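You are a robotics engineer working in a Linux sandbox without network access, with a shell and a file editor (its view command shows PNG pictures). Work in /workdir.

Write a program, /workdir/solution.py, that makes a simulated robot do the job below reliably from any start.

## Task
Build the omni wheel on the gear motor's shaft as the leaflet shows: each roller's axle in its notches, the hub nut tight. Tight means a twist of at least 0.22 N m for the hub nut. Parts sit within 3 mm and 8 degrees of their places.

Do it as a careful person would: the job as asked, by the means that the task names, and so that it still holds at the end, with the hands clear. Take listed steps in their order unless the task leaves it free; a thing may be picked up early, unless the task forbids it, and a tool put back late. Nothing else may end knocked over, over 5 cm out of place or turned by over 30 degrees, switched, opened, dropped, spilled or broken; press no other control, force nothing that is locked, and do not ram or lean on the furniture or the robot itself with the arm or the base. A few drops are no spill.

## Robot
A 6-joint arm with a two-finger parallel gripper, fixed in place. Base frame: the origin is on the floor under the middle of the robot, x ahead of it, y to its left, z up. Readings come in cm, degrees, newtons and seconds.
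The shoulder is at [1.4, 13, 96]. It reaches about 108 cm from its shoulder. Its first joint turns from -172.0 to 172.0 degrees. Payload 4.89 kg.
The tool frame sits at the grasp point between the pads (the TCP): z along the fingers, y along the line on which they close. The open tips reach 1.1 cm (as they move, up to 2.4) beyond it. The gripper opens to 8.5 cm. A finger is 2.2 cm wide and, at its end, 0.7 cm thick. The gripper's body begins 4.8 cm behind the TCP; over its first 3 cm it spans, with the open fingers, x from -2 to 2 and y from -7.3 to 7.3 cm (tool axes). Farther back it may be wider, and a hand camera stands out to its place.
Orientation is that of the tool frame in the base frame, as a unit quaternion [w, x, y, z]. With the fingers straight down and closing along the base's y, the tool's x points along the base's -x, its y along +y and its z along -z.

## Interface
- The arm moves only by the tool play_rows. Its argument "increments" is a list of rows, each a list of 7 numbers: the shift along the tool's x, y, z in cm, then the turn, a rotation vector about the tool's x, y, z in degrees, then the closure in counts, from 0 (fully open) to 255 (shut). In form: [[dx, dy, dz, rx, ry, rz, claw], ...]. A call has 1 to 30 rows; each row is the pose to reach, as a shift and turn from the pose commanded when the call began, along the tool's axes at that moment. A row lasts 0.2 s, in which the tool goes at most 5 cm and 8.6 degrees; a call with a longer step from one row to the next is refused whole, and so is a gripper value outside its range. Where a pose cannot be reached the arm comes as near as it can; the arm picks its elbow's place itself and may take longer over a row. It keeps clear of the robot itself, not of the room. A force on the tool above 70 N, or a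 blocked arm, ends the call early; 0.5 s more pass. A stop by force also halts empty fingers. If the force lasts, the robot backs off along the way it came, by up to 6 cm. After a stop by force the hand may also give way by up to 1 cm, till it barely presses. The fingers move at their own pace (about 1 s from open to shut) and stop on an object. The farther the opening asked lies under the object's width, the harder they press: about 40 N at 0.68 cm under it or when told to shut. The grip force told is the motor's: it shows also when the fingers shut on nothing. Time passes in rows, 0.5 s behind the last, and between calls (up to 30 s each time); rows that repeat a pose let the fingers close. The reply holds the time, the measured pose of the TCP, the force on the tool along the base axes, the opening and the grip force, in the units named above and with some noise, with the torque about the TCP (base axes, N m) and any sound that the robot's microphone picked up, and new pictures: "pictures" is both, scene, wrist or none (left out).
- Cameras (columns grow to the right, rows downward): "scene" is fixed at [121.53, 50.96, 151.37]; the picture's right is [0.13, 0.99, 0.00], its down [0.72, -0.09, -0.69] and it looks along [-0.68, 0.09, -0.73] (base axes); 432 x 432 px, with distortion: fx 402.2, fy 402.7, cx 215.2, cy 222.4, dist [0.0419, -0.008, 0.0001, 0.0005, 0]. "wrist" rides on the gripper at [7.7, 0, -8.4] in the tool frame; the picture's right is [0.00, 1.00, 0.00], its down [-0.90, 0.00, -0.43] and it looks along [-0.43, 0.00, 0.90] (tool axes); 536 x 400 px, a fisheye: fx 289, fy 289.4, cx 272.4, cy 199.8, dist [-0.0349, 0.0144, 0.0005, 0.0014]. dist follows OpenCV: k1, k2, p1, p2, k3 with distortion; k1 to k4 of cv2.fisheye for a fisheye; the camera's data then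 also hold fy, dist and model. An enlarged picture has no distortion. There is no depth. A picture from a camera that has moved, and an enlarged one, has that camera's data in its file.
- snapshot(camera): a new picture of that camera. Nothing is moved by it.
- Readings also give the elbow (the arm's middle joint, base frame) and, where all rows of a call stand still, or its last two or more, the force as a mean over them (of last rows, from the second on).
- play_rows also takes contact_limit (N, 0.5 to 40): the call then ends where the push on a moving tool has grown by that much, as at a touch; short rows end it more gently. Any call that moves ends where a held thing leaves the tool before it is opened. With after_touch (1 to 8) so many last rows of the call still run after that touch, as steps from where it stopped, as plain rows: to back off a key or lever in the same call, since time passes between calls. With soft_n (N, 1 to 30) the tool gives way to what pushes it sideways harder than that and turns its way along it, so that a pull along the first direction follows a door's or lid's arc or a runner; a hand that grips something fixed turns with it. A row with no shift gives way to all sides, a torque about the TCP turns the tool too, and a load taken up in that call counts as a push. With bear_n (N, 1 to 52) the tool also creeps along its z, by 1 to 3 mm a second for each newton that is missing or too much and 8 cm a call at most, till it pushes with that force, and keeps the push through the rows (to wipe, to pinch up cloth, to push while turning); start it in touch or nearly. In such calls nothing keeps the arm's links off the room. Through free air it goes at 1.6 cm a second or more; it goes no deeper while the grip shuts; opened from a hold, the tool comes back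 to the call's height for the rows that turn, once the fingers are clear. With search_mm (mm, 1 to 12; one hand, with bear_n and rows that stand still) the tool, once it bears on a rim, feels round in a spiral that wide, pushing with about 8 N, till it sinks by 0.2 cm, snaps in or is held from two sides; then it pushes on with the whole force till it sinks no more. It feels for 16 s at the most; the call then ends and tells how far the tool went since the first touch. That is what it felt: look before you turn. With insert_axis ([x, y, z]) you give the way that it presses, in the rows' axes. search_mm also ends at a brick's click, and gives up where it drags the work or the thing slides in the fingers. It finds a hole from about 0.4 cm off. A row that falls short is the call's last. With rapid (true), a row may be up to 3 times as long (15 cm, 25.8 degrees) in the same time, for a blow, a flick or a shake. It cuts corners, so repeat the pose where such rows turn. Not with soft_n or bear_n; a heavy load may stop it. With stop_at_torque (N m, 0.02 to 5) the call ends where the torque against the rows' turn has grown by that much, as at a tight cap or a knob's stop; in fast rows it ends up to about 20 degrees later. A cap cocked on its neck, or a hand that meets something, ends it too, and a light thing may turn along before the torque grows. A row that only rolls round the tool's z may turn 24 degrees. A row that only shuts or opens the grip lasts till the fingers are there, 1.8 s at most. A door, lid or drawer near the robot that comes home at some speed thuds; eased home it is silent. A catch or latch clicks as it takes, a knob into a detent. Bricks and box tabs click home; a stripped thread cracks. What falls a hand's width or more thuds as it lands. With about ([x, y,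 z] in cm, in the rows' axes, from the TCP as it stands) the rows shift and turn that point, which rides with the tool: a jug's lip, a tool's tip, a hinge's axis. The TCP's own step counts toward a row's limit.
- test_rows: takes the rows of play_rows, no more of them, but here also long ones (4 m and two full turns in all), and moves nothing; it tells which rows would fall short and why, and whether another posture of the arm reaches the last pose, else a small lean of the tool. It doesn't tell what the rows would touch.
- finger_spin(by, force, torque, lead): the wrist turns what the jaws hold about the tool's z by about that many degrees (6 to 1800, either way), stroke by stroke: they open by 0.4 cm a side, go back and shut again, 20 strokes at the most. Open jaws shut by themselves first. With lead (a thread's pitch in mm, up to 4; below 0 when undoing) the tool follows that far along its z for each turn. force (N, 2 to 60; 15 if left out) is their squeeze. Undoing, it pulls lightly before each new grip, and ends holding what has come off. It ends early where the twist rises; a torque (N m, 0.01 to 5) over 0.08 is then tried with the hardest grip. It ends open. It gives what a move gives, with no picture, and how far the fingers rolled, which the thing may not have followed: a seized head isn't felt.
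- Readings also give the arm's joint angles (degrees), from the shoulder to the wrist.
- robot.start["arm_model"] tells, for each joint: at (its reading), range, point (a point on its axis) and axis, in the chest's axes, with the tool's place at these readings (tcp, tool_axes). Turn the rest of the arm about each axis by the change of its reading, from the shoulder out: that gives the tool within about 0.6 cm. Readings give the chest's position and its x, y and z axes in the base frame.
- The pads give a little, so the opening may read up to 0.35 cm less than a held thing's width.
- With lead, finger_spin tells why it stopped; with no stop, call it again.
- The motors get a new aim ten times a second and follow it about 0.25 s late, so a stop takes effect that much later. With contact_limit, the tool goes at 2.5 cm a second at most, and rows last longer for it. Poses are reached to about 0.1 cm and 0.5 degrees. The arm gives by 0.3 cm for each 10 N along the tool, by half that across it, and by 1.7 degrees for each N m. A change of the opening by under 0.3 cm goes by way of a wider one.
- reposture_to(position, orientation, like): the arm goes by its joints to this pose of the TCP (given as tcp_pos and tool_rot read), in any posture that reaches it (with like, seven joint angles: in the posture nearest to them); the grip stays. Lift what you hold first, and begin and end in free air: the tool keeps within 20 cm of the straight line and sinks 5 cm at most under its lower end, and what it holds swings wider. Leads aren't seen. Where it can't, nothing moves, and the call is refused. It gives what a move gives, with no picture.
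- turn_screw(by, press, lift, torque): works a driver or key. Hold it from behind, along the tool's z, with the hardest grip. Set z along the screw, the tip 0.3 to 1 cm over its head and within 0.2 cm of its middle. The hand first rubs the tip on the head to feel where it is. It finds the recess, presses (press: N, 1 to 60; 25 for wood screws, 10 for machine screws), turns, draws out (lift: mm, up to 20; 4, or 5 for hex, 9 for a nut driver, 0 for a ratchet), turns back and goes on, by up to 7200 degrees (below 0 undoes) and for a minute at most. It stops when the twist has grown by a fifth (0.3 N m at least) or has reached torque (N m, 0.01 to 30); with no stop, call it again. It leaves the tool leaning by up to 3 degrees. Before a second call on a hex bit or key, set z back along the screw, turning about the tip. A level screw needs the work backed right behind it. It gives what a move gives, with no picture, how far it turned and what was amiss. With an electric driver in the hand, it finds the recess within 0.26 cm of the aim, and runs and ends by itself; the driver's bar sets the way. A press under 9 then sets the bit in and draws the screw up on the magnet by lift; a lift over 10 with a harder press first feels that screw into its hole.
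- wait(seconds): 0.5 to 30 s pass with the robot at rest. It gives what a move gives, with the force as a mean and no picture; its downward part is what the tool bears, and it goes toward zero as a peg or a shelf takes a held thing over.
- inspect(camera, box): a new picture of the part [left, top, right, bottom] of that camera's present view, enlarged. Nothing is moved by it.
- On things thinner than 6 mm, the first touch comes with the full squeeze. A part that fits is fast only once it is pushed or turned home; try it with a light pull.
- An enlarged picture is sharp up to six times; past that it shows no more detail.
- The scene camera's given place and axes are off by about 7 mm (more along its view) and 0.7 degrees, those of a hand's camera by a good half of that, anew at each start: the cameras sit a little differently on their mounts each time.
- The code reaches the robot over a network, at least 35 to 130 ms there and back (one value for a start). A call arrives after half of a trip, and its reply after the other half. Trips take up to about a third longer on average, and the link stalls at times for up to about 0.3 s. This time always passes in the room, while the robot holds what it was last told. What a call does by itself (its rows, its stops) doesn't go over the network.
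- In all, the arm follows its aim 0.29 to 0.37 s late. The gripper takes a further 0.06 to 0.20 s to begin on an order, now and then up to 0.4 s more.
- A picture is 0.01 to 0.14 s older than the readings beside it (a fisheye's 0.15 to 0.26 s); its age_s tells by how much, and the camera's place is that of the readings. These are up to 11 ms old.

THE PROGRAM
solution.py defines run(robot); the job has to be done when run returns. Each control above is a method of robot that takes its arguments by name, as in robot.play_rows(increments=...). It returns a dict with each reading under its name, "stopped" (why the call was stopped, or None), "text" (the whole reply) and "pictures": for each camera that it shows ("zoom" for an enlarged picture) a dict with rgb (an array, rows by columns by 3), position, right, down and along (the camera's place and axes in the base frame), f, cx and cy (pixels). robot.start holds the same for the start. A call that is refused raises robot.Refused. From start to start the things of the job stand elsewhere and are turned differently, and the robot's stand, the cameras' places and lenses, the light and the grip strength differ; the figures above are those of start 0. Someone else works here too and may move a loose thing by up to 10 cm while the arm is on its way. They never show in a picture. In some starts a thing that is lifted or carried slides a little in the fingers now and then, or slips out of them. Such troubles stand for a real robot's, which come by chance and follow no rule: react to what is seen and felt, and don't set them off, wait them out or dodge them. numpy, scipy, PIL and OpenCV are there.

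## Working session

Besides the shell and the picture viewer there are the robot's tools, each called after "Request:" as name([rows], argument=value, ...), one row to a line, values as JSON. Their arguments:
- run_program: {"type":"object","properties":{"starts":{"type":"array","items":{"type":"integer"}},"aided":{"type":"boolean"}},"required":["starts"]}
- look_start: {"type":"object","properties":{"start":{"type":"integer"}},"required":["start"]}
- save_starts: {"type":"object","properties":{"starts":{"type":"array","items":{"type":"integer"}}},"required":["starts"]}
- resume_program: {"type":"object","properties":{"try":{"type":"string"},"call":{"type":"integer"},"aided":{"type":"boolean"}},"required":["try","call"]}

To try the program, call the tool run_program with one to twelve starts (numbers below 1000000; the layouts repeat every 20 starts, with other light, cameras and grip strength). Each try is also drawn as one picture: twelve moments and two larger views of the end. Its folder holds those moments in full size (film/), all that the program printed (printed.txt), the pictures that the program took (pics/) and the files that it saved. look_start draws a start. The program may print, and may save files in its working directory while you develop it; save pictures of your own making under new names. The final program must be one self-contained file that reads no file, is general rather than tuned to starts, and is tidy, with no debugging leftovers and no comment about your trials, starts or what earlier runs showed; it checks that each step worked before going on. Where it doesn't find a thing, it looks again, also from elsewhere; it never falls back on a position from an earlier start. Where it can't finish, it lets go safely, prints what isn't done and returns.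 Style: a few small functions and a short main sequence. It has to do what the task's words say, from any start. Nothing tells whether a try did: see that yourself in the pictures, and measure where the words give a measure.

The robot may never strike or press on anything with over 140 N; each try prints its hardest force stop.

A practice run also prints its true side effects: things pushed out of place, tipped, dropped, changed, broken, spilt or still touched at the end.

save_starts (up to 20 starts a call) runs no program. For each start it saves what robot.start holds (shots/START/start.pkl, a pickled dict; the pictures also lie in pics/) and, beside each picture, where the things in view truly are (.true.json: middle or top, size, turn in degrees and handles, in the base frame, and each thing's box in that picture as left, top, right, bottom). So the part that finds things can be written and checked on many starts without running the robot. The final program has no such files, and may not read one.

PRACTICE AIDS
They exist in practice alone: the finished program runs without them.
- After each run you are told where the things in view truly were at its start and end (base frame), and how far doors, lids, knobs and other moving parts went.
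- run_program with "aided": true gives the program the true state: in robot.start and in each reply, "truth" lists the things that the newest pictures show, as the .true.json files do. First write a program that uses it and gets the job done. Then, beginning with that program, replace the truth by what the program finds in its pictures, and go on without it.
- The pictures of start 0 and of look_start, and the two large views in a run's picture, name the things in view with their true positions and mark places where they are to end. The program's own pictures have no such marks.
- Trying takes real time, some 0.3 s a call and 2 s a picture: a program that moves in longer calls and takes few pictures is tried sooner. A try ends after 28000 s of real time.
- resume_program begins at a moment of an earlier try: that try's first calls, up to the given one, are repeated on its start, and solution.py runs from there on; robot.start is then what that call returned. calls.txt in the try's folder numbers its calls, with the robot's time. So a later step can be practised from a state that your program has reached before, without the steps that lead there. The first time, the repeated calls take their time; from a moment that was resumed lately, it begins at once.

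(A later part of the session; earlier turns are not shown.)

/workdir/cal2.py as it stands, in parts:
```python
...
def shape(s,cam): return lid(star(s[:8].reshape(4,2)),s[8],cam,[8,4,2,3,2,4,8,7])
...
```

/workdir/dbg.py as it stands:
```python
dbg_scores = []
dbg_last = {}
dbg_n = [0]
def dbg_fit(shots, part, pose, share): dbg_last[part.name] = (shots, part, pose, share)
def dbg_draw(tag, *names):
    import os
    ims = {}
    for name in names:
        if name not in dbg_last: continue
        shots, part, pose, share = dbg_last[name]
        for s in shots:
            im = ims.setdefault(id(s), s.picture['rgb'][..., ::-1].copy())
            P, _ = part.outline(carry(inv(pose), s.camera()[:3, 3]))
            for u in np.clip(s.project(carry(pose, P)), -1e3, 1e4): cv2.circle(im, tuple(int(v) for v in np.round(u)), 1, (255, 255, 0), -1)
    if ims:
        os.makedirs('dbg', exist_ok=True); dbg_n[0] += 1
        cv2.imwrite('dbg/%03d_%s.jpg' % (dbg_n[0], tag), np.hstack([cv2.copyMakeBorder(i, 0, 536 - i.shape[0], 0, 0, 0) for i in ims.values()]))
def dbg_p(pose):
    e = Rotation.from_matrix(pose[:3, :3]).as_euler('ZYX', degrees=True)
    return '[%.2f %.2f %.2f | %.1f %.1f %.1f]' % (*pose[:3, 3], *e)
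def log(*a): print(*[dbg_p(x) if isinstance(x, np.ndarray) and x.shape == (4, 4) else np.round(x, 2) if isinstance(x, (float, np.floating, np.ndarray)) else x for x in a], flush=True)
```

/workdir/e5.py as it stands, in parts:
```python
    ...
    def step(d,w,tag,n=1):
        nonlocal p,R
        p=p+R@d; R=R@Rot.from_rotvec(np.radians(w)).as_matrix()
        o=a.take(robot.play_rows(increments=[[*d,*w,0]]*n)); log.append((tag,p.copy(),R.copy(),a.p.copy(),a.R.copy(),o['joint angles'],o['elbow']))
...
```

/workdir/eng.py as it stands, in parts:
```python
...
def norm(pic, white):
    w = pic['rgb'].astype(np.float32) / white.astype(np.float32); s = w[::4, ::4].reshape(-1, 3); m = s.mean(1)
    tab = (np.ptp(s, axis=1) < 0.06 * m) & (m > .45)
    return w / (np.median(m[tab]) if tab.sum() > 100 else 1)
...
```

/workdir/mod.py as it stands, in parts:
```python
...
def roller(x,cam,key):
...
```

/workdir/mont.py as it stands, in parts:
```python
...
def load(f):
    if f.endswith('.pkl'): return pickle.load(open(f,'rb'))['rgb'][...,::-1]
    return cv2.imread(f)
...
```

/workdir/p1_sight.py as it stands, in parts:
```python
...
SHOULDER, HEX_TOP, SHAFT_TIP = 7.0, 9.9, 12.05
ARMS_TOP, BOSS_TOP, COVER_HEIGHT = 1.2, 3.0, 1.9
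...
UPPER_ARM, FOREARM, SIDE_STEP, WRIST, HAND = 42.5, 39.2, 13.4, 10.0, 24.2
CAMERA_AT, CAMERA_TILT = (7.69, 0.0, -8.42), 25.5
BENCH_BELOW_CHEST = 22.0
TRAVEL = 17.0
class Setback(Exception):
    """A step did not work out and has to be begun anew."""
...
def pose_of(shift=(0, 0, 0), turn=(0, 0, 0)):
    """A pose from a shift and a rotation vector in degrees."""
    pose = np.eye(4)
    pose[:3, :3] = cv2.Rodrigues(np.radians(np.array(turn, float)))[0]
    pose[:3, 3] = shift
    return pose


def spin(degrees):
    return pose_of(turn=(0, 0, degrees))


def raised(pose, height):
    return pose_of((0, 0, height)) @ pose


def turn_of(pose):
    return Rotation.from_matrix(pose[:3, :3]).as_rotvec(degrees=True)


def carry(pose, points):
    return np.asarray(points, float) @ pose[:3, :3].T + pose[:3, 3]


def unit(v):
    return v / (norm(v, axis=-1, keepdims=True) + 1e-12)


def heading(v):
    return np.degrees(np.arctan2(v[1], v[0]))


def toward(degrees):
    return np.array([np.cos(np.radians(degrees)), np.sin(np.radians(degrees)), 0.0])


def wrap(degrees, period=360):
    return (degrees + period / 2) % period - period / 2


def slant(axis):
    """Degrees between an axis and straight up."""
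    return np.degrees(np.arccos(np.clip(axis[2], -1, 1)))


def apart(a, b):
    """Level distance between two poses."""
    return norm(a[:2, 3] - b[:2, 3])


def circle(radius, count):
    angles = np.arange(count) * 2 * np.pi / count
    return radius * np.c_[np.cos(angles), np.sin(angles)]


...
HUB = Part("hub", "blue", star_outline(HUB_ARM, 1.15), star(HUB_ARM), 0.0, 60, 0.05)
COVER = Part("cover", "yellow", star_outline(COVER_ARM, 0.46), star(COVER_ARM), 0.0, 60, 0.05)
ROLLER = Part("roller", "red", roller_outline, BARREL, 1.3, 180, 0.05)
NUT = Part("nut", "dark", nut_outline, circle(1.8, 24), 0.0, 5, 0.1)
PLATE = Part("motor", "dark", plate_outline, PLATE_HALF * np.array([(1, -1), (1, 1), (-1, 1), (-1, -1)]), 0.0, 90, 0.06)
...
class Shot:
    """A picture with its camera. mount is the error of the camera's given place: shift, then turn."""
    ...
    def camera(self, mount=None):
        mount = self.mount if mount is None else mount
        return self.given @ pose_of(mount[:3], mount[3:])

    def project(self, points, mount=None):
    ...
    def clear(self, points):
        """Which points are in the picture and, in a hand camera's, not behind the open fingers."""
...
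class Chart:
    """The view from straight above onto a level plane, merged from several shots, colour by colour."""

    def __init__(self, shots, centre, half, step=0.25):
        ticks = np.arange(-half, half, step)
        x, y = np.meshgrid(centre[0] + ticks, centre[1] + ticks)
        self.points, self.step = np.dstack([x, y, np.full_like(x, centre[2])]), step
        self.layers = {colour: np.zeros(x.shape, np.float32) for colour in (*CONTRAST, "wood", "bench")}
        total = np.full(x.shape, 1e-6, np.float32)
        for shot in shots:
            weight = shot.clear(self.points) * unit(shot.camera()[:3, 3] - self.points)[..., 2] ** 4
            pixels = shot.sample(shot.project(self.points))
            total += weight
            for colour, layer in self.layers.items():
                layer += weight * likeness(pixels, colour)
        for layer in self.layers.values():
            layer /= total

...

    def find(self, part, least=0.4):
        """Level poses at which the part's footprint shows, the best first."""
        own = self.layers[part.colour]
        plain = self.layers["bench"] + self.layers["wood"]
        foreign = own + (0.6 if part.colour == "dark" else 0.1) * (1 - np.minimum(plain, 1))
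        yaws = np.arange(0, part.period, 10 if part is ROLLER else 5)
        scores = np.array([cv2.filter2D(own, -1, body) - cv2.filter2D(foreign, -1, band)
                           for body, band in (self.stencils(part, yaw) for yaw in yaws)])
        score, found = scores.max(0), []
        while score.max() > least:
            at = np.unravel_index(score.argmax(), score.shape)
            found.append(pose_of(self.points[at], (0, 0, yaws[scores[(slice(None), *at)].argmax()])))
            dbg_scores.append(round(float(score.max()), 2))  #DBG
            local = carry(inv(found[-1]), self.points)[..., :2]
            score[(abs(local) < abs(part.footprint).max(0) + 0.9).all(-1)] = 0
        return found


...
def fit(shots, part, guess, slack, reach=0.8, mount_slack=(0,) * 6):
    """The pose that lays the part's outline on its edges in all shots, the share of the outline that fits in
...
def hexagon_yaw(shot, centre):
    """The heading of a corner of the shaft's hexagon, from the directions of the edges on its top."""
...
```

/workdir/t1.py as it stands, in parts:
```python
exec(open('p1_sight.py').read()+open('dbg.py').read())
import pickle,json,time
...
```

View /workdir/v/all.png

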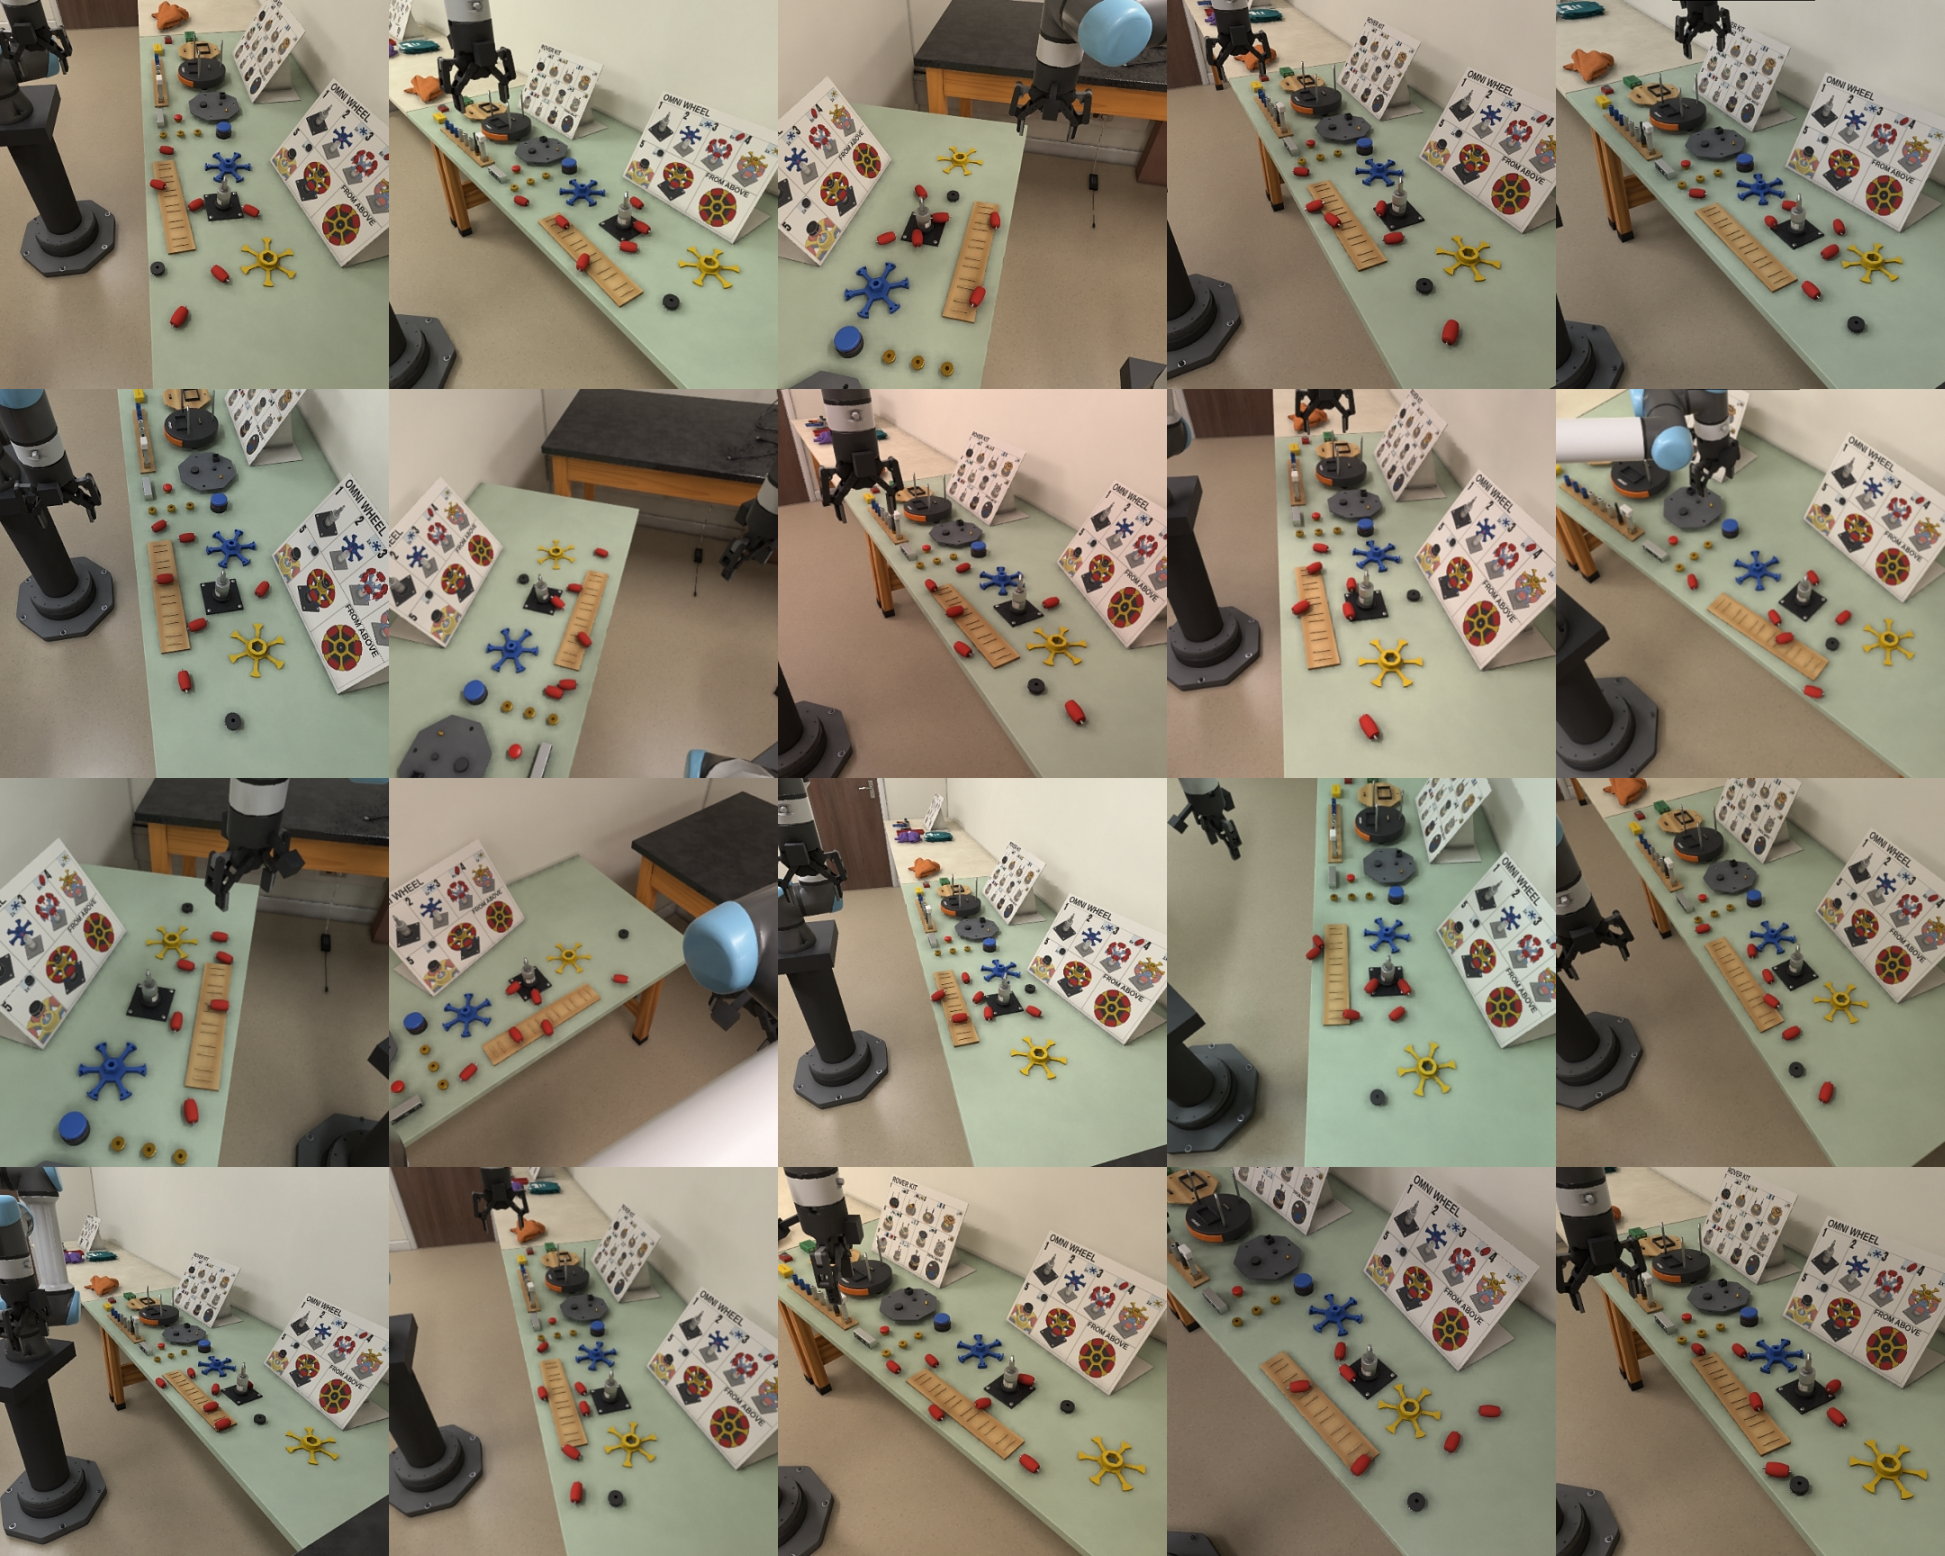

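```bash
cd /workdir && export OMP_NUM_THREADS=1 && cat > t2.py <<'E'
import pickle,json,numpy as np
d=pickle.load(open('shots/0/start.pkl','rb'))
print(d.keys()); print(d['arm_model']); print({k:v for k,v in d['pictures']['wrist'].items() if k!='rgb'})
for i in range(20):
    d=pickle.load(open(f'shots/{i}/start.pkl','rb')); T=json.load(open(f'shots/{i}/pics/000_scene.true.json'))['things']
    f=lambda t:'%.0f/%.0f'%(np.hypot(t['centre'][0]-6,t['centre'][1]),np.degrees(np.arctan2(t['centre'][1],t['centre'][0]-6)))
    print(i,d['tcp_pos'],d['tool_rot'],d['joint angles'][0],d['joint angles'][-1],' '.join(t['name'].split()[-1][0]+f(t)+('t%d'%t['tilt'] if t['tilt'] else '') for t in T))
E
python3 t2.py; cat runs/007_start12/printed.txt | head -40; cat runs/004_start0/calls.txt | head -20
```

```text
dict_keys(['stopped', 'text', 'time_s', 'tcp_pos', 'tool_rot', 'ft_force', 'wrist_torque', 'width', 'grip_force', 'joint angles', 'elbow', 'chest position', 'chest axes', 'pictures', 'arm_model'])
{'at': [19.47, -17.0, 0.0, 111.23, 94.24, 90.0, 19.46], 'range': [[-170.0, 170.0], [-95.0, 112.0], [0.0, 0.0], [2.0, 164.0], [-66.0, 273.0], [-170.0, 170.0], [-175.0, 175.0]], 'point': [[6.0, 0.0, 0.0], [1.4, 13.01, 0.0], [1.4, 13.01, 0.0], [-5.95, -3.48, 40.64], [30.91, 9.55, 37.75], [26.68, 21.52, 37.75], [36.11, 24.85, 27.75]], 'axis': [[0.0, 0.0, 1.0], [-0.3333, 0.9428, 0.0], [0.0, 0.0, 0.0], [-0.3333, 0.9428, 0.0], [0.3333, -0.9428, 0.0], [-0.9428, -0.3333, 0.0], [0.0, 0.0, -1.0]], 'slides': [False, False, False, False, False, False, False], 'tcp': [36.11, 24.85, 13.54], 'tool_axes': [[-1.0, 0.0, 0.0], [0.0, 1.0, 0.0], [0.0, 0.0, -1.0]]}
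{'position': array([ 28.41,  24.87, 117.95]), 'right': array([-4.e-04,  1.e+00,  4.e-04]), 'down': array([9.030e-01, 2.000e-04, 4.297e-01]), 'along': array([ 4.297e-01,  5.000e-04, -9.030e-01]), 'f': 289.0, 'cx': 272.4, 'cy': 199.8, 'fy': 289.4, 'dist': array([-0.0349,  0.0144,  0.0005,  0.0014]), 'model': 'fisheye', 'age_s': 0.185}
0 [36.1, 24.87, 109.55] [0.0, 0.0, 1.0, 0.0] 19.5 19.5 h78/66 c100/48 r75/52 r62/52 r57/68 r93/42 r90/56 r94/33 n81/35
1 [39.45, 36.92, 113.22] [0.0, 0.0, 1.0, 0.0] 32.2 32.2 h73/68 c102/46 r54/68 r82/48t60 r64/55 r71/43 r86/53 r87/61 n92/38 b71/47
2 [44.19, 34.81, 108.88] [0.0, 0.0, 1.0, 0.0] 27.3 27.4 h69/76 c89/42 r48/67 r71/55 r83/54 r70/63 r61/46 r77/66 n76/49 b57/56
3 [22.54, 38.11, 105.59] [0.0, 0.0, 1.0, 0.0] 47.7 47.7 h76/69 c100/47 r82/47t150 r60/53t19 r66/48t1 r53/70 r77/55 r101/35 n93/40 n53/76 c51/87 n59/78 m53/100 c58/87 n65/79 b68/51
4 [18.62, 56.38, 112.52] [0.0, 0.0, 1.0, 0.0] 64.0 64.0 h70/68 c96/46 r52/69 r77/60 r71/54t21 r86/47t78 r88/54 r83/38 n94/34 n60/78 n54/77 s69/79 c53/86 n48/75 m48/101 c46/87
5 [54.43, 29.59, 105.47] [0.001, -0.001, 1.0, 0.0] 17.8 17.7 h77/62 c96/44 r54/63 r64/61 r65/47 r89/33 r90/54 r81/42 n102/34 b68/45
6 [43.12, -16.22, 109.77] [0.0, 0.0, 1.0, 0.0] -42.9 -42.9 h69/24 c91/0 r52/27 r71/8t26 r50/23t180 r56/10t5 r73/2t14 r84/-9 n87/10
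7 [40.21, 36.52, 108.83] [0.0, 0.0, 1.0, 0.0] 31.4 31.4 h79/74 c90/54 r57/73 r90/64 r69/81 r94/42 r68/49t150 r64/61t2 n86/44 b68/59
8 [27.2, 56.4, 108.45] [0.0, 0.0, 1.0, 0.0] 56.6 56.6 h76/65 c95/42 r59/63 r69/41t60 r74/53t7 r62/54t12 r79/46 r103/33 n91/56 n61/73 n56/72 s70/75 n50/69 c53/81 c47/81 m47/95
9 [23.86, 49.62, 108.64] [0.0, 0.0, 1.0, 0.0] 55.5 55.5 h62/66 c91/42 r62/49t120 r76/59 r43/71 r80/48t60 r63/43t6 r71/31t120 n76/42 n48/81 n54/82 n42/80 s63/82 c48/92 c41/93 b58/45
10 [39.99, 33.64, 112.63] [0.0, 0.0, 1.0, 0.0] 28.4 28.4 h73/58 c72/24 r60/46 r57/68 r56/23 r51/40t4 r62/17 r64/30t60 n78/13 b52/43
11 [62.99, 6.55, 113.5] [0.0, 0.0, 1.0, 0.0] -7.0 -7.0 h68/67 c89/45 r50/68 r58/54 r75/56t22 r71/51t14 r84/33 r61/46 n103/36
12 [51.9, 21.17, 114.0] [0.0, 0.0, 1.0, 0.0] 9.4 9.4 h78/67 c98/44 r92/54 r66/61 r74/54 r79/50 r73/45 r62/50t29 n89/61
13 [45.8, -5.81, 105.42] [0.0, -0.001, 1.0, -0.001] -27.7 -27.8 h77/-30 c84/-61 r68/-45 r55/-26 r53/-30t150 r75/-52 r77/-45 r62/-53t33 n74/-69 n69/-12 b58/-38
14 [52.32, 24.66, 105.49] [0.0, 0.0, 1.0, 0.0] 13.2 13.2 h80/67 c98/51 r59/73t131 r80/48 r73/62t120 r87/43 r99/35 r78/55 n91/37 b70/54
15 [38.12, -32.58, 104.3] [0.0, 0.0, 1.0, 0.0] -62.4 -62.5 h69/15 c102/-10 r70/1t30 r51/0t150 r80/5t4 r78/-13 r72/-8 r60/9t90 n87/-7
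16 [7.29, 49.74, 114.58] [0.0, 0.0, 1.0, 0.0] 72.9 72.9 h75/77 c90/53 r71/64t60 r77/47t8 r61/60 r57/82 r84/41 r75/58 n92/43 m60/109 n57/87 c57/98 n63/88 c63/96 n69/88
17 [54.52, -12.97, 113.44] [0.001, 0.0, 1.0, 0.0] -30.5 -30.5 h76/11 c106/-13 r61/9t90 r51/8 r64/-9 r75/-6t25 r87/1 r88/-16 n97/-5 b70/-7
18 [54.92, 28.88, 105.92] [0.001, 0.0, 1.0, 0.0] 16.9 16.9 h77/5 c76/-20 r70/-3t107 r56/-6 r67/-9 r93/-25 r82/-28 r61/-29 n71/-36 m71/37 c64/30 n60/21 c69/26 n65/19 a74/41 n71/18
19 [36.1, 29.86, 105.25] [0.0, 0.0, 1.0, 0.0] 26.4 26.3 h74/69 c95/45 r65/72t150 r67/54t3 r86/58t22 r55/75t12 r85/52 r74/40t90 n79/38 b62/57 n52/82
[-59.96 -31.22 -14.01] -152.4948880667619 [-137.51862158   83.23235735]
[ 67.44525355  41.22075471 116.13496792]
[ 67.58  41.08 116.2 ] 8.53
[ 67.22  41.42 116.08] 3.58
[ 67.51  41.23 116.1 ] 8.53
1 3.1 s play_rows
2 3.2 s snapshot
3 5.2 s play_rows
4 5.2 s snapshot
5 7.0 s play_rows
6 7.0 s snapshot
7 7.1 s snapshot
8 8.2 s wait
9 8.2 s snapshot
10 9.3 s wait
11 9.4 s snapshot
12 10.5 s wait
13 12.8 s play_rows
14 12.9 s inspect
15 13.0 s inspect
16 15.7 s play_rows
17 15.8 s inspect
18 15.8 s inspect
19 18.4 s play_rows
20 18.5 s inspect
```

```bash
cd /workdir && cat > p2_arm.py <<'E'


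# ---------------------------------------------------------------- the arm

FINGERS_DOWN = np.diag([-1.0, 1.0, -1.0, 1.0])


def tip(width):
    """How far the finger tips reach beyond the TCP at this opening."""
    return np.sqrt(5.75 ** 2 - (width / 2 - 0.57) ** 2) - 3.3


def backed(pose, distance):
    return pose @ pose_of((0, 0, -distance))


class Arm:
    """Moves the tool. aim is the pose last commanded, from which the next rows count."""

    def __init__(self, robot):
        self.robot, self.reading, self.claw = robot, robot.start, 0
        self.base = np.add(robot.start["chest position"], robot.start["arm_model"]["point"][0])
        self.aim, self.trust = self.pose, 30

    @property
    def pose(self):
        pose = pose_of(self.reading["tcp_pos"])
        pose[:3, :3] = Rotation.from_quat(np.roll(self.reading["tool_rot"], -1)).as_matrix()
        return pose

    @property
    def width(self):
        return self.reading["width"]

    def polar(self, pose):
        """Bearing and radius from the arm's base, height, the tool's twist, and its lean outward and to the left."""
        offset = pose[:3, 3] - self.base
        local = spin(-heading(offset)) @ pose @ FINGERS_DOWN
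        lean = -unit(local[:2, 2]) * slant(local[:3, 2])
        twist = heading((pose_of(turn=(-lean[1], lean[0], 0)) @ local)[:3, 0])
        return np.array([heading(offset), norm(offset[:2]), pose[2, 3], twist, *lean])

    def placed(self, bearing, radius, height, twist=0.0, out=0.0, left=0.0):
        return (pose_of((*self.base[:2], 0), (0, 0, bearing)) @ pose_of((radius, 0, height), (left, -out, 0))
                @ spin(twist) @ FINGERS_DOWN)

    def wrist(self, pose):
        """The end of the forearm, the direction from there to the hand's side of the arm, and the last joint's angle."""
        centre = pose[:3, 3] - HAND * pose[:3, 2] - self.base
        side = toward(heading(centre) - np.degrees(np.arcsin(min(1, SIDE_STEP / norm(centre[:2])))) + 90)
        link = unit(np.cross(pose[:3, 2], side))
        end = self.base + centre - WRIST * link - SIDE_STEP * side
        return end, side, heading((-link @ pose[:3, 0], link @ pose[:3, 1]))

    def reaches(self, pose, spare=0.8):
        end, _, roll = self.wrist(pose)
        return norm(end - self.base) < UPPER_ARM + FOREARM - spare and abs(roll) < 165

    def at_height(self, pose, height):
        """The pose at another height, drawn in toward the base as far as the reach asks."""
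        place = self.polar(pose)
        place[2] = height
        while place[1] > 50 and norm(self.wrist(self.placed(*place))[0] - self.base) > UPPER_ARM + FOREARM - 0.8:
            place[1] -= 0.25
        return self.placed(*place)

    def vantage(self, point, twist=0.0, lean=0.0, height=TRAVEL):
        """A pose that points at the point from this height above it, leaning no more than the reach asks."""
        bearing, radius = self.polar(pose_of(point))[:2]
        for out in np.arange(lean, 46, 5):
            pose = backed(self.placed(bearing, radius, point[2], twist, out), height / np.cos(np.radians(out)))
            if self.reaches(pose, 1.5):
                break
        return self.at_height(pose, pose[2, 3])

    def play(self, poses, **options):
        """Plays one row for each pose; tells whether the call ran to its end."""
        steps = [inv(self.aim) @ pose for pose in poses]
        rows = [[*map(float, step[:3, 3]), *map(float, turn_of(step)), self.claw] for step in steps]
        self.reading = self.robot.play_rows(increments=rows, **options)
        self.aim = poses[-1]
        if self.reading["stopped"] or "bear_n" in options or apart(self.pose, self.aim) > 2:
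            self.resync()
        dbg_play(self, poses, options)  #DBG
        return not self.reading["stopped"]

    def resync(self):
        self.aim, self.trust = self.pose, 0.2

    def move(self, goal, pace=4.5, turn=8.0, rest=2, **options):
        """Goes to the goal on an arc round the base, at most pace cm and turn degrees a row."""
        start, end = self.polar(self.aim), self.polar(goal)
        way = norm([np.radians(end[0] - start[0]) * max(start[1], end[1]), *(end - start)[1:3]])
        swing = abs((end - start)[[0, 3]].sum()) + norm((end - start)[4:]) + 0.02 * abs(end[0] - start[0]) * norm(end[4:])
        count = int(max(way / pace, swing / turn)) + 1
        poses = [self.placed(*place) for place in np.linspace(start, end, count + 1)[1:]] + [goal] * rest
        size = 20 if swing > 150 else 30
        if not all(self.play(poses[i:i + size], **options) for i in range(0, len(poses), size)):
            return False
        if rest and not options and way < 8:
            self.trust += 1
            miss = inv(self.aim) @ self.pose
            self.aim = self.aim @ pose_of(miss[:3, 3] / self.trust, turn_of(miss) / self.trust)
        return True

    def go(self, goal, **options):
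        """A move through free air."""
        if not self.move(goal, **options):
            raise Setback(f"the arm was stopped: {self.reading['stopped']}")

    def grip(self, width):
        """Sets the opening; 0 shuts the fingers with their full force."""
        self.claw = int(np.interp(width, [0, 1.12, 2.15, 3.5, 5.24, 6.85, 8.53], [255, 220, 190, 150, 100, 50, 0]))
        self.play([self.aim])
        self.play([self.aim] * 2)

    def press(self, force, search_mm):
        """Bears straight down and feels round for the way in."""
        down = [float(v) for v in -self.aim[2, :3]]
        self.play([self.aim] * 5, bear_n=force, search_mm=search_mm, insert_axis=down)


# ---------------------------------------------------------------- grasps

# A grasp in the part's frame: the tool's pose, the part's width between the pads, the opening to come with,
# and what speaks against it.
Grasp = namedtuple("Grasp", "tool width opening cost")


def grasp(twist, pitch, roll, width, lowest, cost, play=1.4, along=0.0):
    """A grasp whose lowest finger corner lies at the height lowest."""
    sin_pitch, sin_roll = np.sin(np.radians([pitch, roll]))
    height = lowest + 1.1 * abs(sin_pitch) + (width / 2 + 1.25) * abs(sin_roll)
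    tool = (pose_of((along, 0, 0)) @ spin(twist) @ pose_of(turn=(roll, 0, 0))
            @ pose_of((0.8 * sin_pitch, 0, height), (0, -pitch, 0)) @ FINGERS_DOWN)
    return Grasp(backed(tool, tip(width)), width, width + play, cost + abs(pitch) / 15 + abs(roll) / 30)


def grasps_of(part):
    leans = (0, 10, 20, 30, 38, 45, 52)
    if part is HUB:
        return [grasp(twist, pitch, 0, 2.6, ARMS_TOP + 0.25, 0) for twist in range(0, 360, 60) for pitch in leans]
    if part is COVER:
        return [grasp(twist, pitch, 0, 4.3, 0.72, 0) for twist in range(0, 360, 15) for pitch in leans]
    if part is NUT:
        return [grasp(twist, pitch, 0, 3.6, 0.3, 0) for twist in range(0, 360, 15) for pitch in leans]
    pitches = sorted({*leans, *(-lean for lean in leans)})
    across = [grasp(twist, pitch, roll, 2.6, lowest, 1.2 * (lowest + 1) + 1.2 - play + abs(along), play, along)
              for twist, pitch, (roll, lowest), play, along
              in product((0, 180), pitches, ((0, -1), (0, -0.6), (12, -1.1), (-12, -1.1)), (1.2, 0.7), (0, 0.5, -0.5))]
    by_pins = [grasp(twist, pitch, 0, 5.8, -1.0, 2.2, 1.0) for twist in (90, 270) for pitch in pitches]
    return across + by_pins


def clearance(arm, tool, width, opening, obstacles):
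    """The least distance between the obstacle points and the hand, on its way in along its axis, or the wrist."""
    x, y, z = carry(inv(tool), obstacles).T
    half, end = opening / 2, tip(width)
    boxes = [(0, 1.1, half + 0.75, end), (0, 1.1, half + 1.3, end - 0.6), (0, 1.4, half + 3.1, end - 3.6),
             (0, 2.0, half + 3.7, end - 5.6), (0, 2.0, 7.0, -5.0), (-0.75, 4.6, 3.9, -8.0), (7.0, 3.5, 1.7, -7.8)]
    hand = min(np.maximum(np.maximum(abs(x - mid) - dx, abs(y) - dy), z - dz).min() for mid, dx, dy, dz in boxes)
    wrist, side, _ = arm.wrist(tool)
    links = [wrist + 7 * k * side for k in range(3)] + [wrist + 8 * k * unit(arm.base - wrist) for k in (1, 2)]
    return min(hand, min(norm(obstacles - link, axis=1).min() for link in links) - 5.5)
E
cat > p3_job.py <<'E'


# ---------------------------------------------------------------- the bench: what is known of it

def ring(radius, height):
    return np.c_[circle(radius, int(12 * radius) + 6), np.full(int(12 * radius) + 6, height)]


def levelled(roller):
    """A roller's pose, turned about the axle till its y is level."""
    axle = roller[:3, 0]
    return pose_of(roller[:3, 3], (0, 0, heading(axle))) @ pose_of(turn=(0, slant(axle) - 90, 0))


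class Bench:
    """The arm, its hand camera and what they have found out."""

    def __init__(self, robot):
        self.robot, self.arm = robot, Arm(robot)
        self.mount = np.zeros(6)
        self.level = self.arm.base[2] - BENCH_BELOW_CHEST
        self.colour = np.array([0.93, 1, 0.86]) * np.percentile(robot.start["pictures"]["scene"]["rgb"][..., 1], 75)
        self.lens = Shot(robot.start["pictures"]["wrist"], self.colour, self.mount)
        self.middle = self.motor = self.wheel = self.chart = None
        self.leads, self.taken = {}, []
        self.dice = np.random.default_rng(0)
        self.setbacks = 0

    def snapshot(self, camera="wrist"):
        picture = self.robot.snapshot(camera=camera)["pictures"][camera]
        return Shot(picture, self.colour, self.mount if camera == "wrist" else np.zeros(6))

    def zoom(self, point, radius):
        """An enlarged picture of the ball of this radius round the point."""
        point = carry(self.lens.tool @ inv(self.arm.pose), point)
        size = np.array(self.lens.pixels.shape[1::-1])
        half = np.clip(self.lens.picture["f"] * np.arctan(radius / norm(point - self.lens.given[:3, 3])), 45, 160)
        centre = np.clip(self.lens.project(point), half, size - half)
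        box = [int(v) for v in (*(centre - half), *(centre + half))]
        return Shot(self.robot.inspect(camera="wrist", box=box)["pictures"]["zoom"], self.colour, self.mount)

    def travel(self, goal):
        """Goes to the goal over everything that stands on the bench."""
        arm, height = self.arm, self.level + TRAVEL - 2
        if arm.aim[2, 3] < height - 0.5:
            arm.go(arm.at_height(arm.aim, height), rest=0)
        if goal[2, 3] < height:
            arm.go(arm.at_height(goal, height), rest=0)
        arm.go(goal, rest=3)

    def view(self, point, radius, twist=0.0, lean=0.0, height=TRAVEL):
        self.travel(self.arm.vantage(point, twist, lean, height))
        return self.zoom(point, radius)

    def motor_points(self):
        """Points on the motor and on what is mounted on it."""
        points = [ring(r, 0.2) for r in (3, 3.7, 4.4, 5)] + [ring(2.2, z) for z in (0.8, 1.4)]
        points += [ring(1.85, z) for z in np.arange(2, 6.6, 0.75)] + [ring(0.7, z) for z in (7.5, 8.3, 9.1, HEX_TOP)]
        points += [ring(0.4, z) for z in (10.6, 11.3, SHAFT_TIP)]
        return carry(self.motor, np.vstack(points))

    def wheel_points(self):
        return carry(self.wheel, np.vstack([ring(r, z) for r in (5, 7.4) for z in (-0.5, 1, 2.3)]))


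def chart_of(bench, shots, centre, half, step=0.25):
    return Chart(shots, (*centre[:2], bench.level + 1), half, step, bench.wheel)


def sweep(bench, bearings):
    """Wide pictures of the bench from high above."""
    shots = []
    for bearing, radius, lean in bearings:
        bench.travel(bench.arm.placed(bearing, radius, bench.level + 38, 0, lean))
        shots.append(bench.snapshot())
    return shots


def find_hub(bench):
    """Finds the hub roughly, in the fixed camera's picture or else by a sweep of the hand's."""
    arm = bench.arm
    found = chart_of(bench, [bench.snapshot("scene")], arm.base, 115, 0.4).find(HUB, 0.45)
    if not found or bench.setbacks % 2:
        shots = sweep(bench, [(bearing, 55, 0) for bearing in range(-60, 100, 30)])
        found = chart_of(bench, shots, arm.base, 115, 0.4).find(HUB, 0.5)
    if not found:
        raise Setback("the hub is not in sight")
    bench.middle = found[0][:3, 3]
    arm.go(arm.at_height(arm.aim, max(arm.aim[2, 3], bench.level + 32)), rest=0)
    bench.travel(arm.vantage(bench.middle, height=30))
    rgb = bench.snapshot().picture
    shot = Shot(rgb, (1, 1, 1), bench.mount)
    around = shot.project(bench.middle + np.vstack([ring(r, 0) for r in (9, 11, 13)]))
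    bench.colour = np.median(cv2.remap(rgb["rgb"], *np.float32(around.T[:, None]), cv2.INTER_LINEAR)[0], 0)
    found = chart_of(bench, [Shot(rgb, bench.colour, bench.mount)], bench.middle, 25).find(HUB, 0.5)
    if not found:
        raise Setback("the hub is not where it was seen")
    return raised(found[0], -1)


def calibrate(bench):
    """Learns the hand camera's true place and the bench's height from several views of the hub."""
    bench.mount[:] = 0
    hub, shots = find_hub(bench), []
    for twist, lean, height in ((0, 0, 22), (-75, 0, 14), (-150, 10, 19), (0, 25, 14), (90, 20, 18)):
        shot = bench.view(hub[:3, 3] + (0, 0, 1), 10, twist, lean, height)
        found = chart_of(bench, [shot], hub[:3, 3], 15).find(HUB, 0.5)
        if not found:
            raise Setback("the hub has been moved")
        shots.append(shot)
        hub, _ = fit([shot], HUB, raised(found[0], -1), (1, 1, 1, 0, 0, 5))
        hub, share = fit(shots, HUB, hub, (1, 1, 1, 0, 0, 5), 1.6, (0.5, 0.5, 0.5, 0.5, 0.5, 0.5))
        log("cal", hub, share, bench.mount)  #DBG
    dbg_draw("cal", "hub")  #DBG
    dbg_truth(bench, HUB, hub)  #DBG
    if share < 0.6:
        raise Setback("the views of the hub do not agree")
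    bench.level, bench.middle = hub[2, 3], hub[:3, 3]


def survey(bench):
    """Charts the bench and notes where each kind of part seems to lie."""
    bearing = heading(bench.middle - bench.arm.base)
    if bench.motor is None:
        views = [(20, 52, 0), (16, 70, 15), (-12, 70, 15), (-40, 70, 15), (-44, 52, 0), (-12, 52, 0)]
    else:
        views = [(18, 52, 0), (14, 70, 15), (-14, 70, 15), (-18, 52, 0)]
    if bench.setbacks > 1:
        views += [(-42, 50, 0), (-38, 68, 20), (0, 76, 25), (38, 68, 20), (42, 50, 0), (0, 40, 0)]
    shots = sweep(bench, [(bearing + turn, radius, lean) for turn, radius, lean in views])
    bench.chart, bench.taken = chart_of(bench, shots, bench.middle, 70), []
    bench.leads = {part.name: [pose for pose in bench.chart.find(part, least) if bench.chart.on_bench(pose, part)]
                   for part, least in ((PLATE, 0.3), (HUB, 0.5), (COVER, 0.35), (ROLLER, 0.35), (NUT, 0.4))}
    dbg_chart(bench)  #DBG


def find_motor(bench):
    """Measures the place of the motor's shaft and the turn of its hexagon."""
    survey(bench)
    for lead in bench.leads["motor"]:
        plate = raised(lead, -1)
        shots = [bench.view(plate[:3, 3], 9, twist, height=21) for twist in (-100, 80)]
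        plate, share = fit(shots, PLATE, plate, (1, 1, 0, 0, 0, 5), 1.2)
        dbg_draw("plate", "motor")  #DBG
        log("plate", plate, share)  #DBG
        if share > 0.35:
            break
    else:
        raise Setback("the motor is not in sight")
    top = raised(plate, HEX_TOP)[:3, 3]
    above = bench.arm.vantage(top, height=8) @ pose_of((-CAMERA_AT[0], 0, 0))
    bench.travel(bench.arm.at_height(above, above[2, 3]))
    shot = bench.zoom(top, 2)
    turn = hexagon_yaw(shot, top) - heading(plate[:3, 0])
    log("hex", turn)  #DBG
    bench.motor, bench.middle = plate @ spin(30 * round(turn / 30)), plate[:3, 3]


# ---------------------------------------------------------------- picking up and putting down

def measure(part, shots, guess, reach=0.8):
    """The pose of a loose part near the guess, and the share of its outline that is seen."""
    if part is not ROLLER:
        return fit(shots, part, guess, (1, 1, 0.1, 1, 1, 0 if part is NUT else 6), reach)
    tries = [fit(shots, part, guess @ pose_of(turn=(0, tilt, 0)), (1, 1, 1, 0, 15, 15), reach) for tilt in (0, 20, -20)]
    pose, share = max(tries, key=lambda found: found[1])
    return levelled(pose), share


def locate(bench, part):
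    """Follows the leads till a close view shows a loose part. Gives its pose and that view."""
    for fresh in (False, True):
        if fresh:
            survey(bench)
        while bench.leads[part.name]:
            lead = bench.leads[part.name].pop(0)
            shot = bench.view(lead[:3, 3], 10.5)
            found = chart_of(bench, [shot], lead[:3, 3], 13).find(part, 0.3)
            for guess in sorted(found, key=lambda pose: apart(pose, lead))[:2]:
                pose, share = measure(part, [shot], raised(guess, part.rest - 1))
                log("locate", part.name, pose, share)  #DBG
                dbg_draw("locate", part.name)  #DBG
                dbg_truth(bench, part, pose)  #DBG
                if share > 0.5:
                    return pose, shot
    raise Setback(f"no loose {part.name} is in sight")


def obstacles_round(bench, part, pose, shot):
    """Points on top of whatever lies round the part, and on the motor."""
    chart = Chart([shot], pose[:3, 3] + (0, 0, 1.3 - part.rest), 9, 0.3)
    local = carry(inv(pose), chart.points)[..., :2]
    own = (abs(local) < abs(part.footprint).max(0) + 0.5).all(-1)
    on_plate = (abs(carry(inv(bench.motor), chart.points)[..., :2]) < 7).all(-1)
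    aloft = pose[2, 3] > bench.level + 5
    floor = bench.wheel[2, 3] if aloft else bench.level
    points = [bench.motor_points()] + ([] if aloft or bench.wheel is None else [bench.wheel_points()])
    for colour, height in (("red", 2.4), ("blue", 1.0), ("yellow", 1.6), ("dark", 1.4), ("wood", 0.5)):
        there = chart.layers[colour] > 0.6
        there &= ~own if colour == part.colour else True
        there &= ~on_plate if colour == "dark" else True
        points.append(np.c_[chart.points[there][:, :2], np.full(there.sum(), floor + height)])
    return np.vstack(points)


def choose_grasp(bench, part, pose, obstacles):
    """The grasp within reach that keeps best clear of the obstacles; after setbacks the choice varies."""
    arm, rated = bench.arm, []
    for option in grasps_of(part):
        tool = pose @ option.tool
        twist = abs(arm.polar(tool)[3])
        if slant(-tool[:3, 2]) < 56 and arm.reaches(tool) and arm.reaches(backed(tool, 3)):
            rated.append((option.cost + (twist / 180) ** 2 + bench.dice.uniform(0, 0.3 * bench.setbacks), option))
    best = (np.inf, None)
    for cost, option in sorted(rated, key=lambda entry: entry[0]):
        if cost < best[0]:
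            room = clearance(arm, pose @ option.tool, option.width, option.opening, obstacles)
            cost += 8 * max(0, 0.45 - room)
            best = (cost, option) if cost < best[0] else best
    if best[1] is None:
        raise Setback(f"the {part.name} is out of reach")
    log("grasp", best[0], best[1].tool @ FINGERS_DOWN, best[1].opening, clearance(arm, pose @ best[1].tool, best[1].width, best[1].opening, obstacles))  #DBG
    return best[1]


def pick(bench, part, pose, shot):
    """Takes the part up. Gives its pose in the tool's frame."""
    arm = bench.arm
    obstacles = obstacles_round(bench, part, pose, shot)
    for _ in range(3):
        chosen = choose_grasp(bench, part, pose, obstacles)
        ready = backed(pose @ chosen.tool, 6)
        bench.travel(backed(ready, 8) if slant(-ready[:3, 2]) > 5 and arm.reaches(backed(ready, 8)) else ready)
        arm.go(arm.at_height(ready, ready[2, 3]))
        close = bench.zoom(pose[:3, 3], 9 if part in (HUB, COVER) else 4.5)
        before, (pose, share) = pose, measure(part, [shot, close], pose, 0.5)
        log("close", pose, share)  #DBG
        dbg_draw("close", part.name)  #DBG
        dbg_truth(bench, part, pose)  #DBG
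        if share < 0.35:
            bench.leads[part.name].insert(0, before)
            raise Setback(f"the {part.name} is not where it was")
        if norm((inv(before) @ pose - np.eye(4))[:3]) < 0.3:
            break
    tool = pose @ chosen.tool
    bench.leads[part.name].insert(0, pose)
    arm.grip(chosen.opening)
    arm.go(backed(tool, 3), rest=1)
    arm.move(tool, pace=0.5, contact_limit=8)
    if norm(arm.pose[:3, 3] - tool[:3, 3]) > 0.7:
        raise Setback(f"the fingers met something above the {part.name}")
    arm.grip(0)
    log("gripped", arm.width, inv(tool) @ arm.pose)  #DBG
    if not -0.45 < arm.width - chosen.width < 0.3:
        raise Setback(f"the fingers missed the {part.name}")
    bench.leads[part.name].pop(0)
    hold = inv(arm.pose) @ pose
    out = backed(arm.aim, 4.5 / -tool[2, 2])
    arm.go(arm.at_height(out, out[2, 3]), pace=1.5)
    return hold


def check_hold(bench, part, hold):
    """Measures how the part now sits in the fingers. Gives that pose and the picture."""
    arm = bench.arm
    if arm.width < 1.5:
        raise Setback(f"the {part.name} has slipped out")
    pose = arm.pose @ hold
    shot = bench.zoom(pose[:3, 3], 8 if part in (HUB, COVER) else 5)
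    slack = {"roller": (0.5, 0.2, 0.5, 0, 10, 3), "nut": (0.3, 0.3, 0.3, 3, 3, 0)}.get(part.name, (0.5, 0.5, 0.5, 5, 5, 5))
    pose, share = fit([shot], part, pose, slack, 0.7)
    log("hold", inv(shot.tool) @ pose, "was", hold, share)  #DBG
    dbg_draw("hold", part.name)  #DBG
    dbg_truth(bench, part, pose)  #DBG
    return (inv(arm.pose) @ pose if share > 0.25 else hold), shot


def release(bench, rise=4.0):
    arm = bench.arm
    arm.grip(min(arm.width + 0.9, 8.5))
    out = backed(arm.aim, rise)
    arm.go(arm.at_height(out, out[2, 3]), pace=1.5, rest=0)
    arm.grip(8.53)
E
cat > p4_test.py <<'E'

def run(robot):
    bench = Bench(robot); arm = bench.arm
    np.set_printoptions(precision=2, suppress=True, linewidth=200)
    calibrate(bench)
    find_motor(bench)
    hold = pick(bench, HUB, *locate(bench, HUB))
    targets = [raised(bench.motor, SHOULDER) @ spin(60 * k) for k in range(6)]
    target = min(targets, key=lambda t: abs(arm.polar(t @ inv(hold))[3]))
    arm.go(arm.at_height(arm.aim, bench.level + 15))
    arm.go(raised(target @ inv(hold), 6))
    hold, shot = check_hold(bench, HUB, hold)
    goal = target @ inv(hold)
    arm.go(raised(goal, 3.5), pace=1)
    arm.move(raised(goal, -0.2), pace=0.3, contact_limit=6)
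    log('down', inv(target) @ arm.pose @ hold, arm.reading['text'])
    if (arm.pose @ hold)[2, 3] - target[2, 3] > 0.3:
        arm.press(8, 3)
        log('pressed', inv(target) @ arm.pose @ hold, arm.reading['text'])
    release(bench)
    shots = [bench.view(target[:3, 3], 9, tw, 0, 12) for tw in (0, 80)]
    w, share = fit(shots, HUB, target, (.3, .3, 1, 2, 2, 5))
    dbg_draw('wheel', 'hub'); log('wheel', w, inv(target) @ w, share); dbg_truth(bench, HUB, w)
E
python3 - <<'E'
s=open('p1_sight.py').read()
s=s.replace('''def __init__(self, shots, centre, half, step=0.25):''','''def __init__(self, shots, centre, half, step=0.25, wheel=None):''')
s=s.replace('''            weight = shot.clear(self.points) * unit(shot.camera()[:3, 3] - self.points)[..., 2] ** 4
''','''            sight = unit(shot.camera()[:3, 3] - self.points)
            weight = shot.clear(self.points) * sight[..., 2] ** 4
            if wheel is not None:
                passes = self.points + sight * (wheel[2, 3] + 1 - centre[2]) / sight[..., 2:]
                weight *= norm(passes[..., :2] - wheel[:2, 3], axis=-1) > 8.2
''')
s=s.replace('''    def find(self, part, least=0.4):''','''    def on_bench(self, pose, part):
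        """Whether the bench top shows round this place, as it does not round a drawing on a leaflet."""
        gap = norm(self.points[..., :2] - pose[:2, 3], axis=-1) - abs(part.footprint).max()
        return self.layers["bench"][(gap > 1) & (gap < 6)].mean() > 0.15

    def find(self, part, least=0.4):''')
open('p1_sight.py','w').write(s)
E
cat >> dbg.py <<'E'
dbg_state = {}
def dbg_play(arm, poses, options):
    r = arm.reading
    if r['stopped'] or options: print('   t=%.0f' % r['time_s'], list(options), 'stopped:', r['stopped'], 'F', r['ft_force'], 'miss', dbg_p(inv(poses[-1]) @ arm.pose))
    if 'short' in r['text']: print('   SHORT', r['text'][:300].replace('\n', ' | '))
def dbg_truth(bench, part, pose):
    T = dbg_state.get('truth')
    if not T: return
    name = {'hub': 'notched hub', 'cover': 'hub cover', 'nut': 'hub nut'}.get(part.name, part.name)
    c = carry(pose, (0, 0, {'hub': 1.5, 'cover': .95, 'nut': .8}.get(part.name, 0)))
    T = [t for t in (T['things'] if isinstance(T, dict) else T) if t['name'] == name]
    if not T: return
    t = min(T, key=lambda t: norm(c - t['centre']))
    print('      truth err', np.round(c - t['centre'], 2), 'yaw %.1f' % wrap(heading(pose[:3, 0]) - t['yaw'] - (90 if part is ROLLER else 30), part.period), 'tilt', t['tilt'])
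def dbg_chart(bench):
    import os
    c = bench.chart; l = c.layers
    im = np.dstack([l['blue'] + .5 * l['dark'], .5 * l['bench'] + l['yellow'] + .3 * l['wood'] + .5 * l['dark'], l['red'] + l['yellow'] + .6 * l['wood'] + .5 * l['dark']])
    im = np.uint8(np.clip(im * 255, 0, 255)).copy()
    for n, ps in bench.leads.items():
        for p in ps: cv2.circle(im, tuple(int(v) for v in (p[:2, 3] - c.points[0, 0, :2]) / c.step), 14, (255, 255, 255), 1)
    os.makedirs('dbg', exist_ok=True); dbg_n[0] += 1; cv2.imwrite('dbg/%03d_chart.jpg' % dbg_n[0], im[::-1])
    print('survey', {n: len(p) for n, p in bench.leads.items()})
class DbgRobot:
    def __init__(s, r): s._r = r; s.start = r.start; s.Refused = r.Refused; s.n = 0
    def __getattr__(s, k):
        def f(**kw):
            o = getattr(s._r, k)(**kw); s.n += 1; dbg_state['calls'] = s.n
            if o.get('truth'): dbg_state['truth'] = o['truth']
            return o
        return f
_run = run
def run(robot):
    np.set_printoptions(precision=2, suppress=True, linewidth=200)
    _run(DbgRobot(robot))
E
cat p1_sight.py p2_arm.py p3_job.py p4_test.py dbg.py > solution.py && python3 -c "import solution"
```

```text
(no output)
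```

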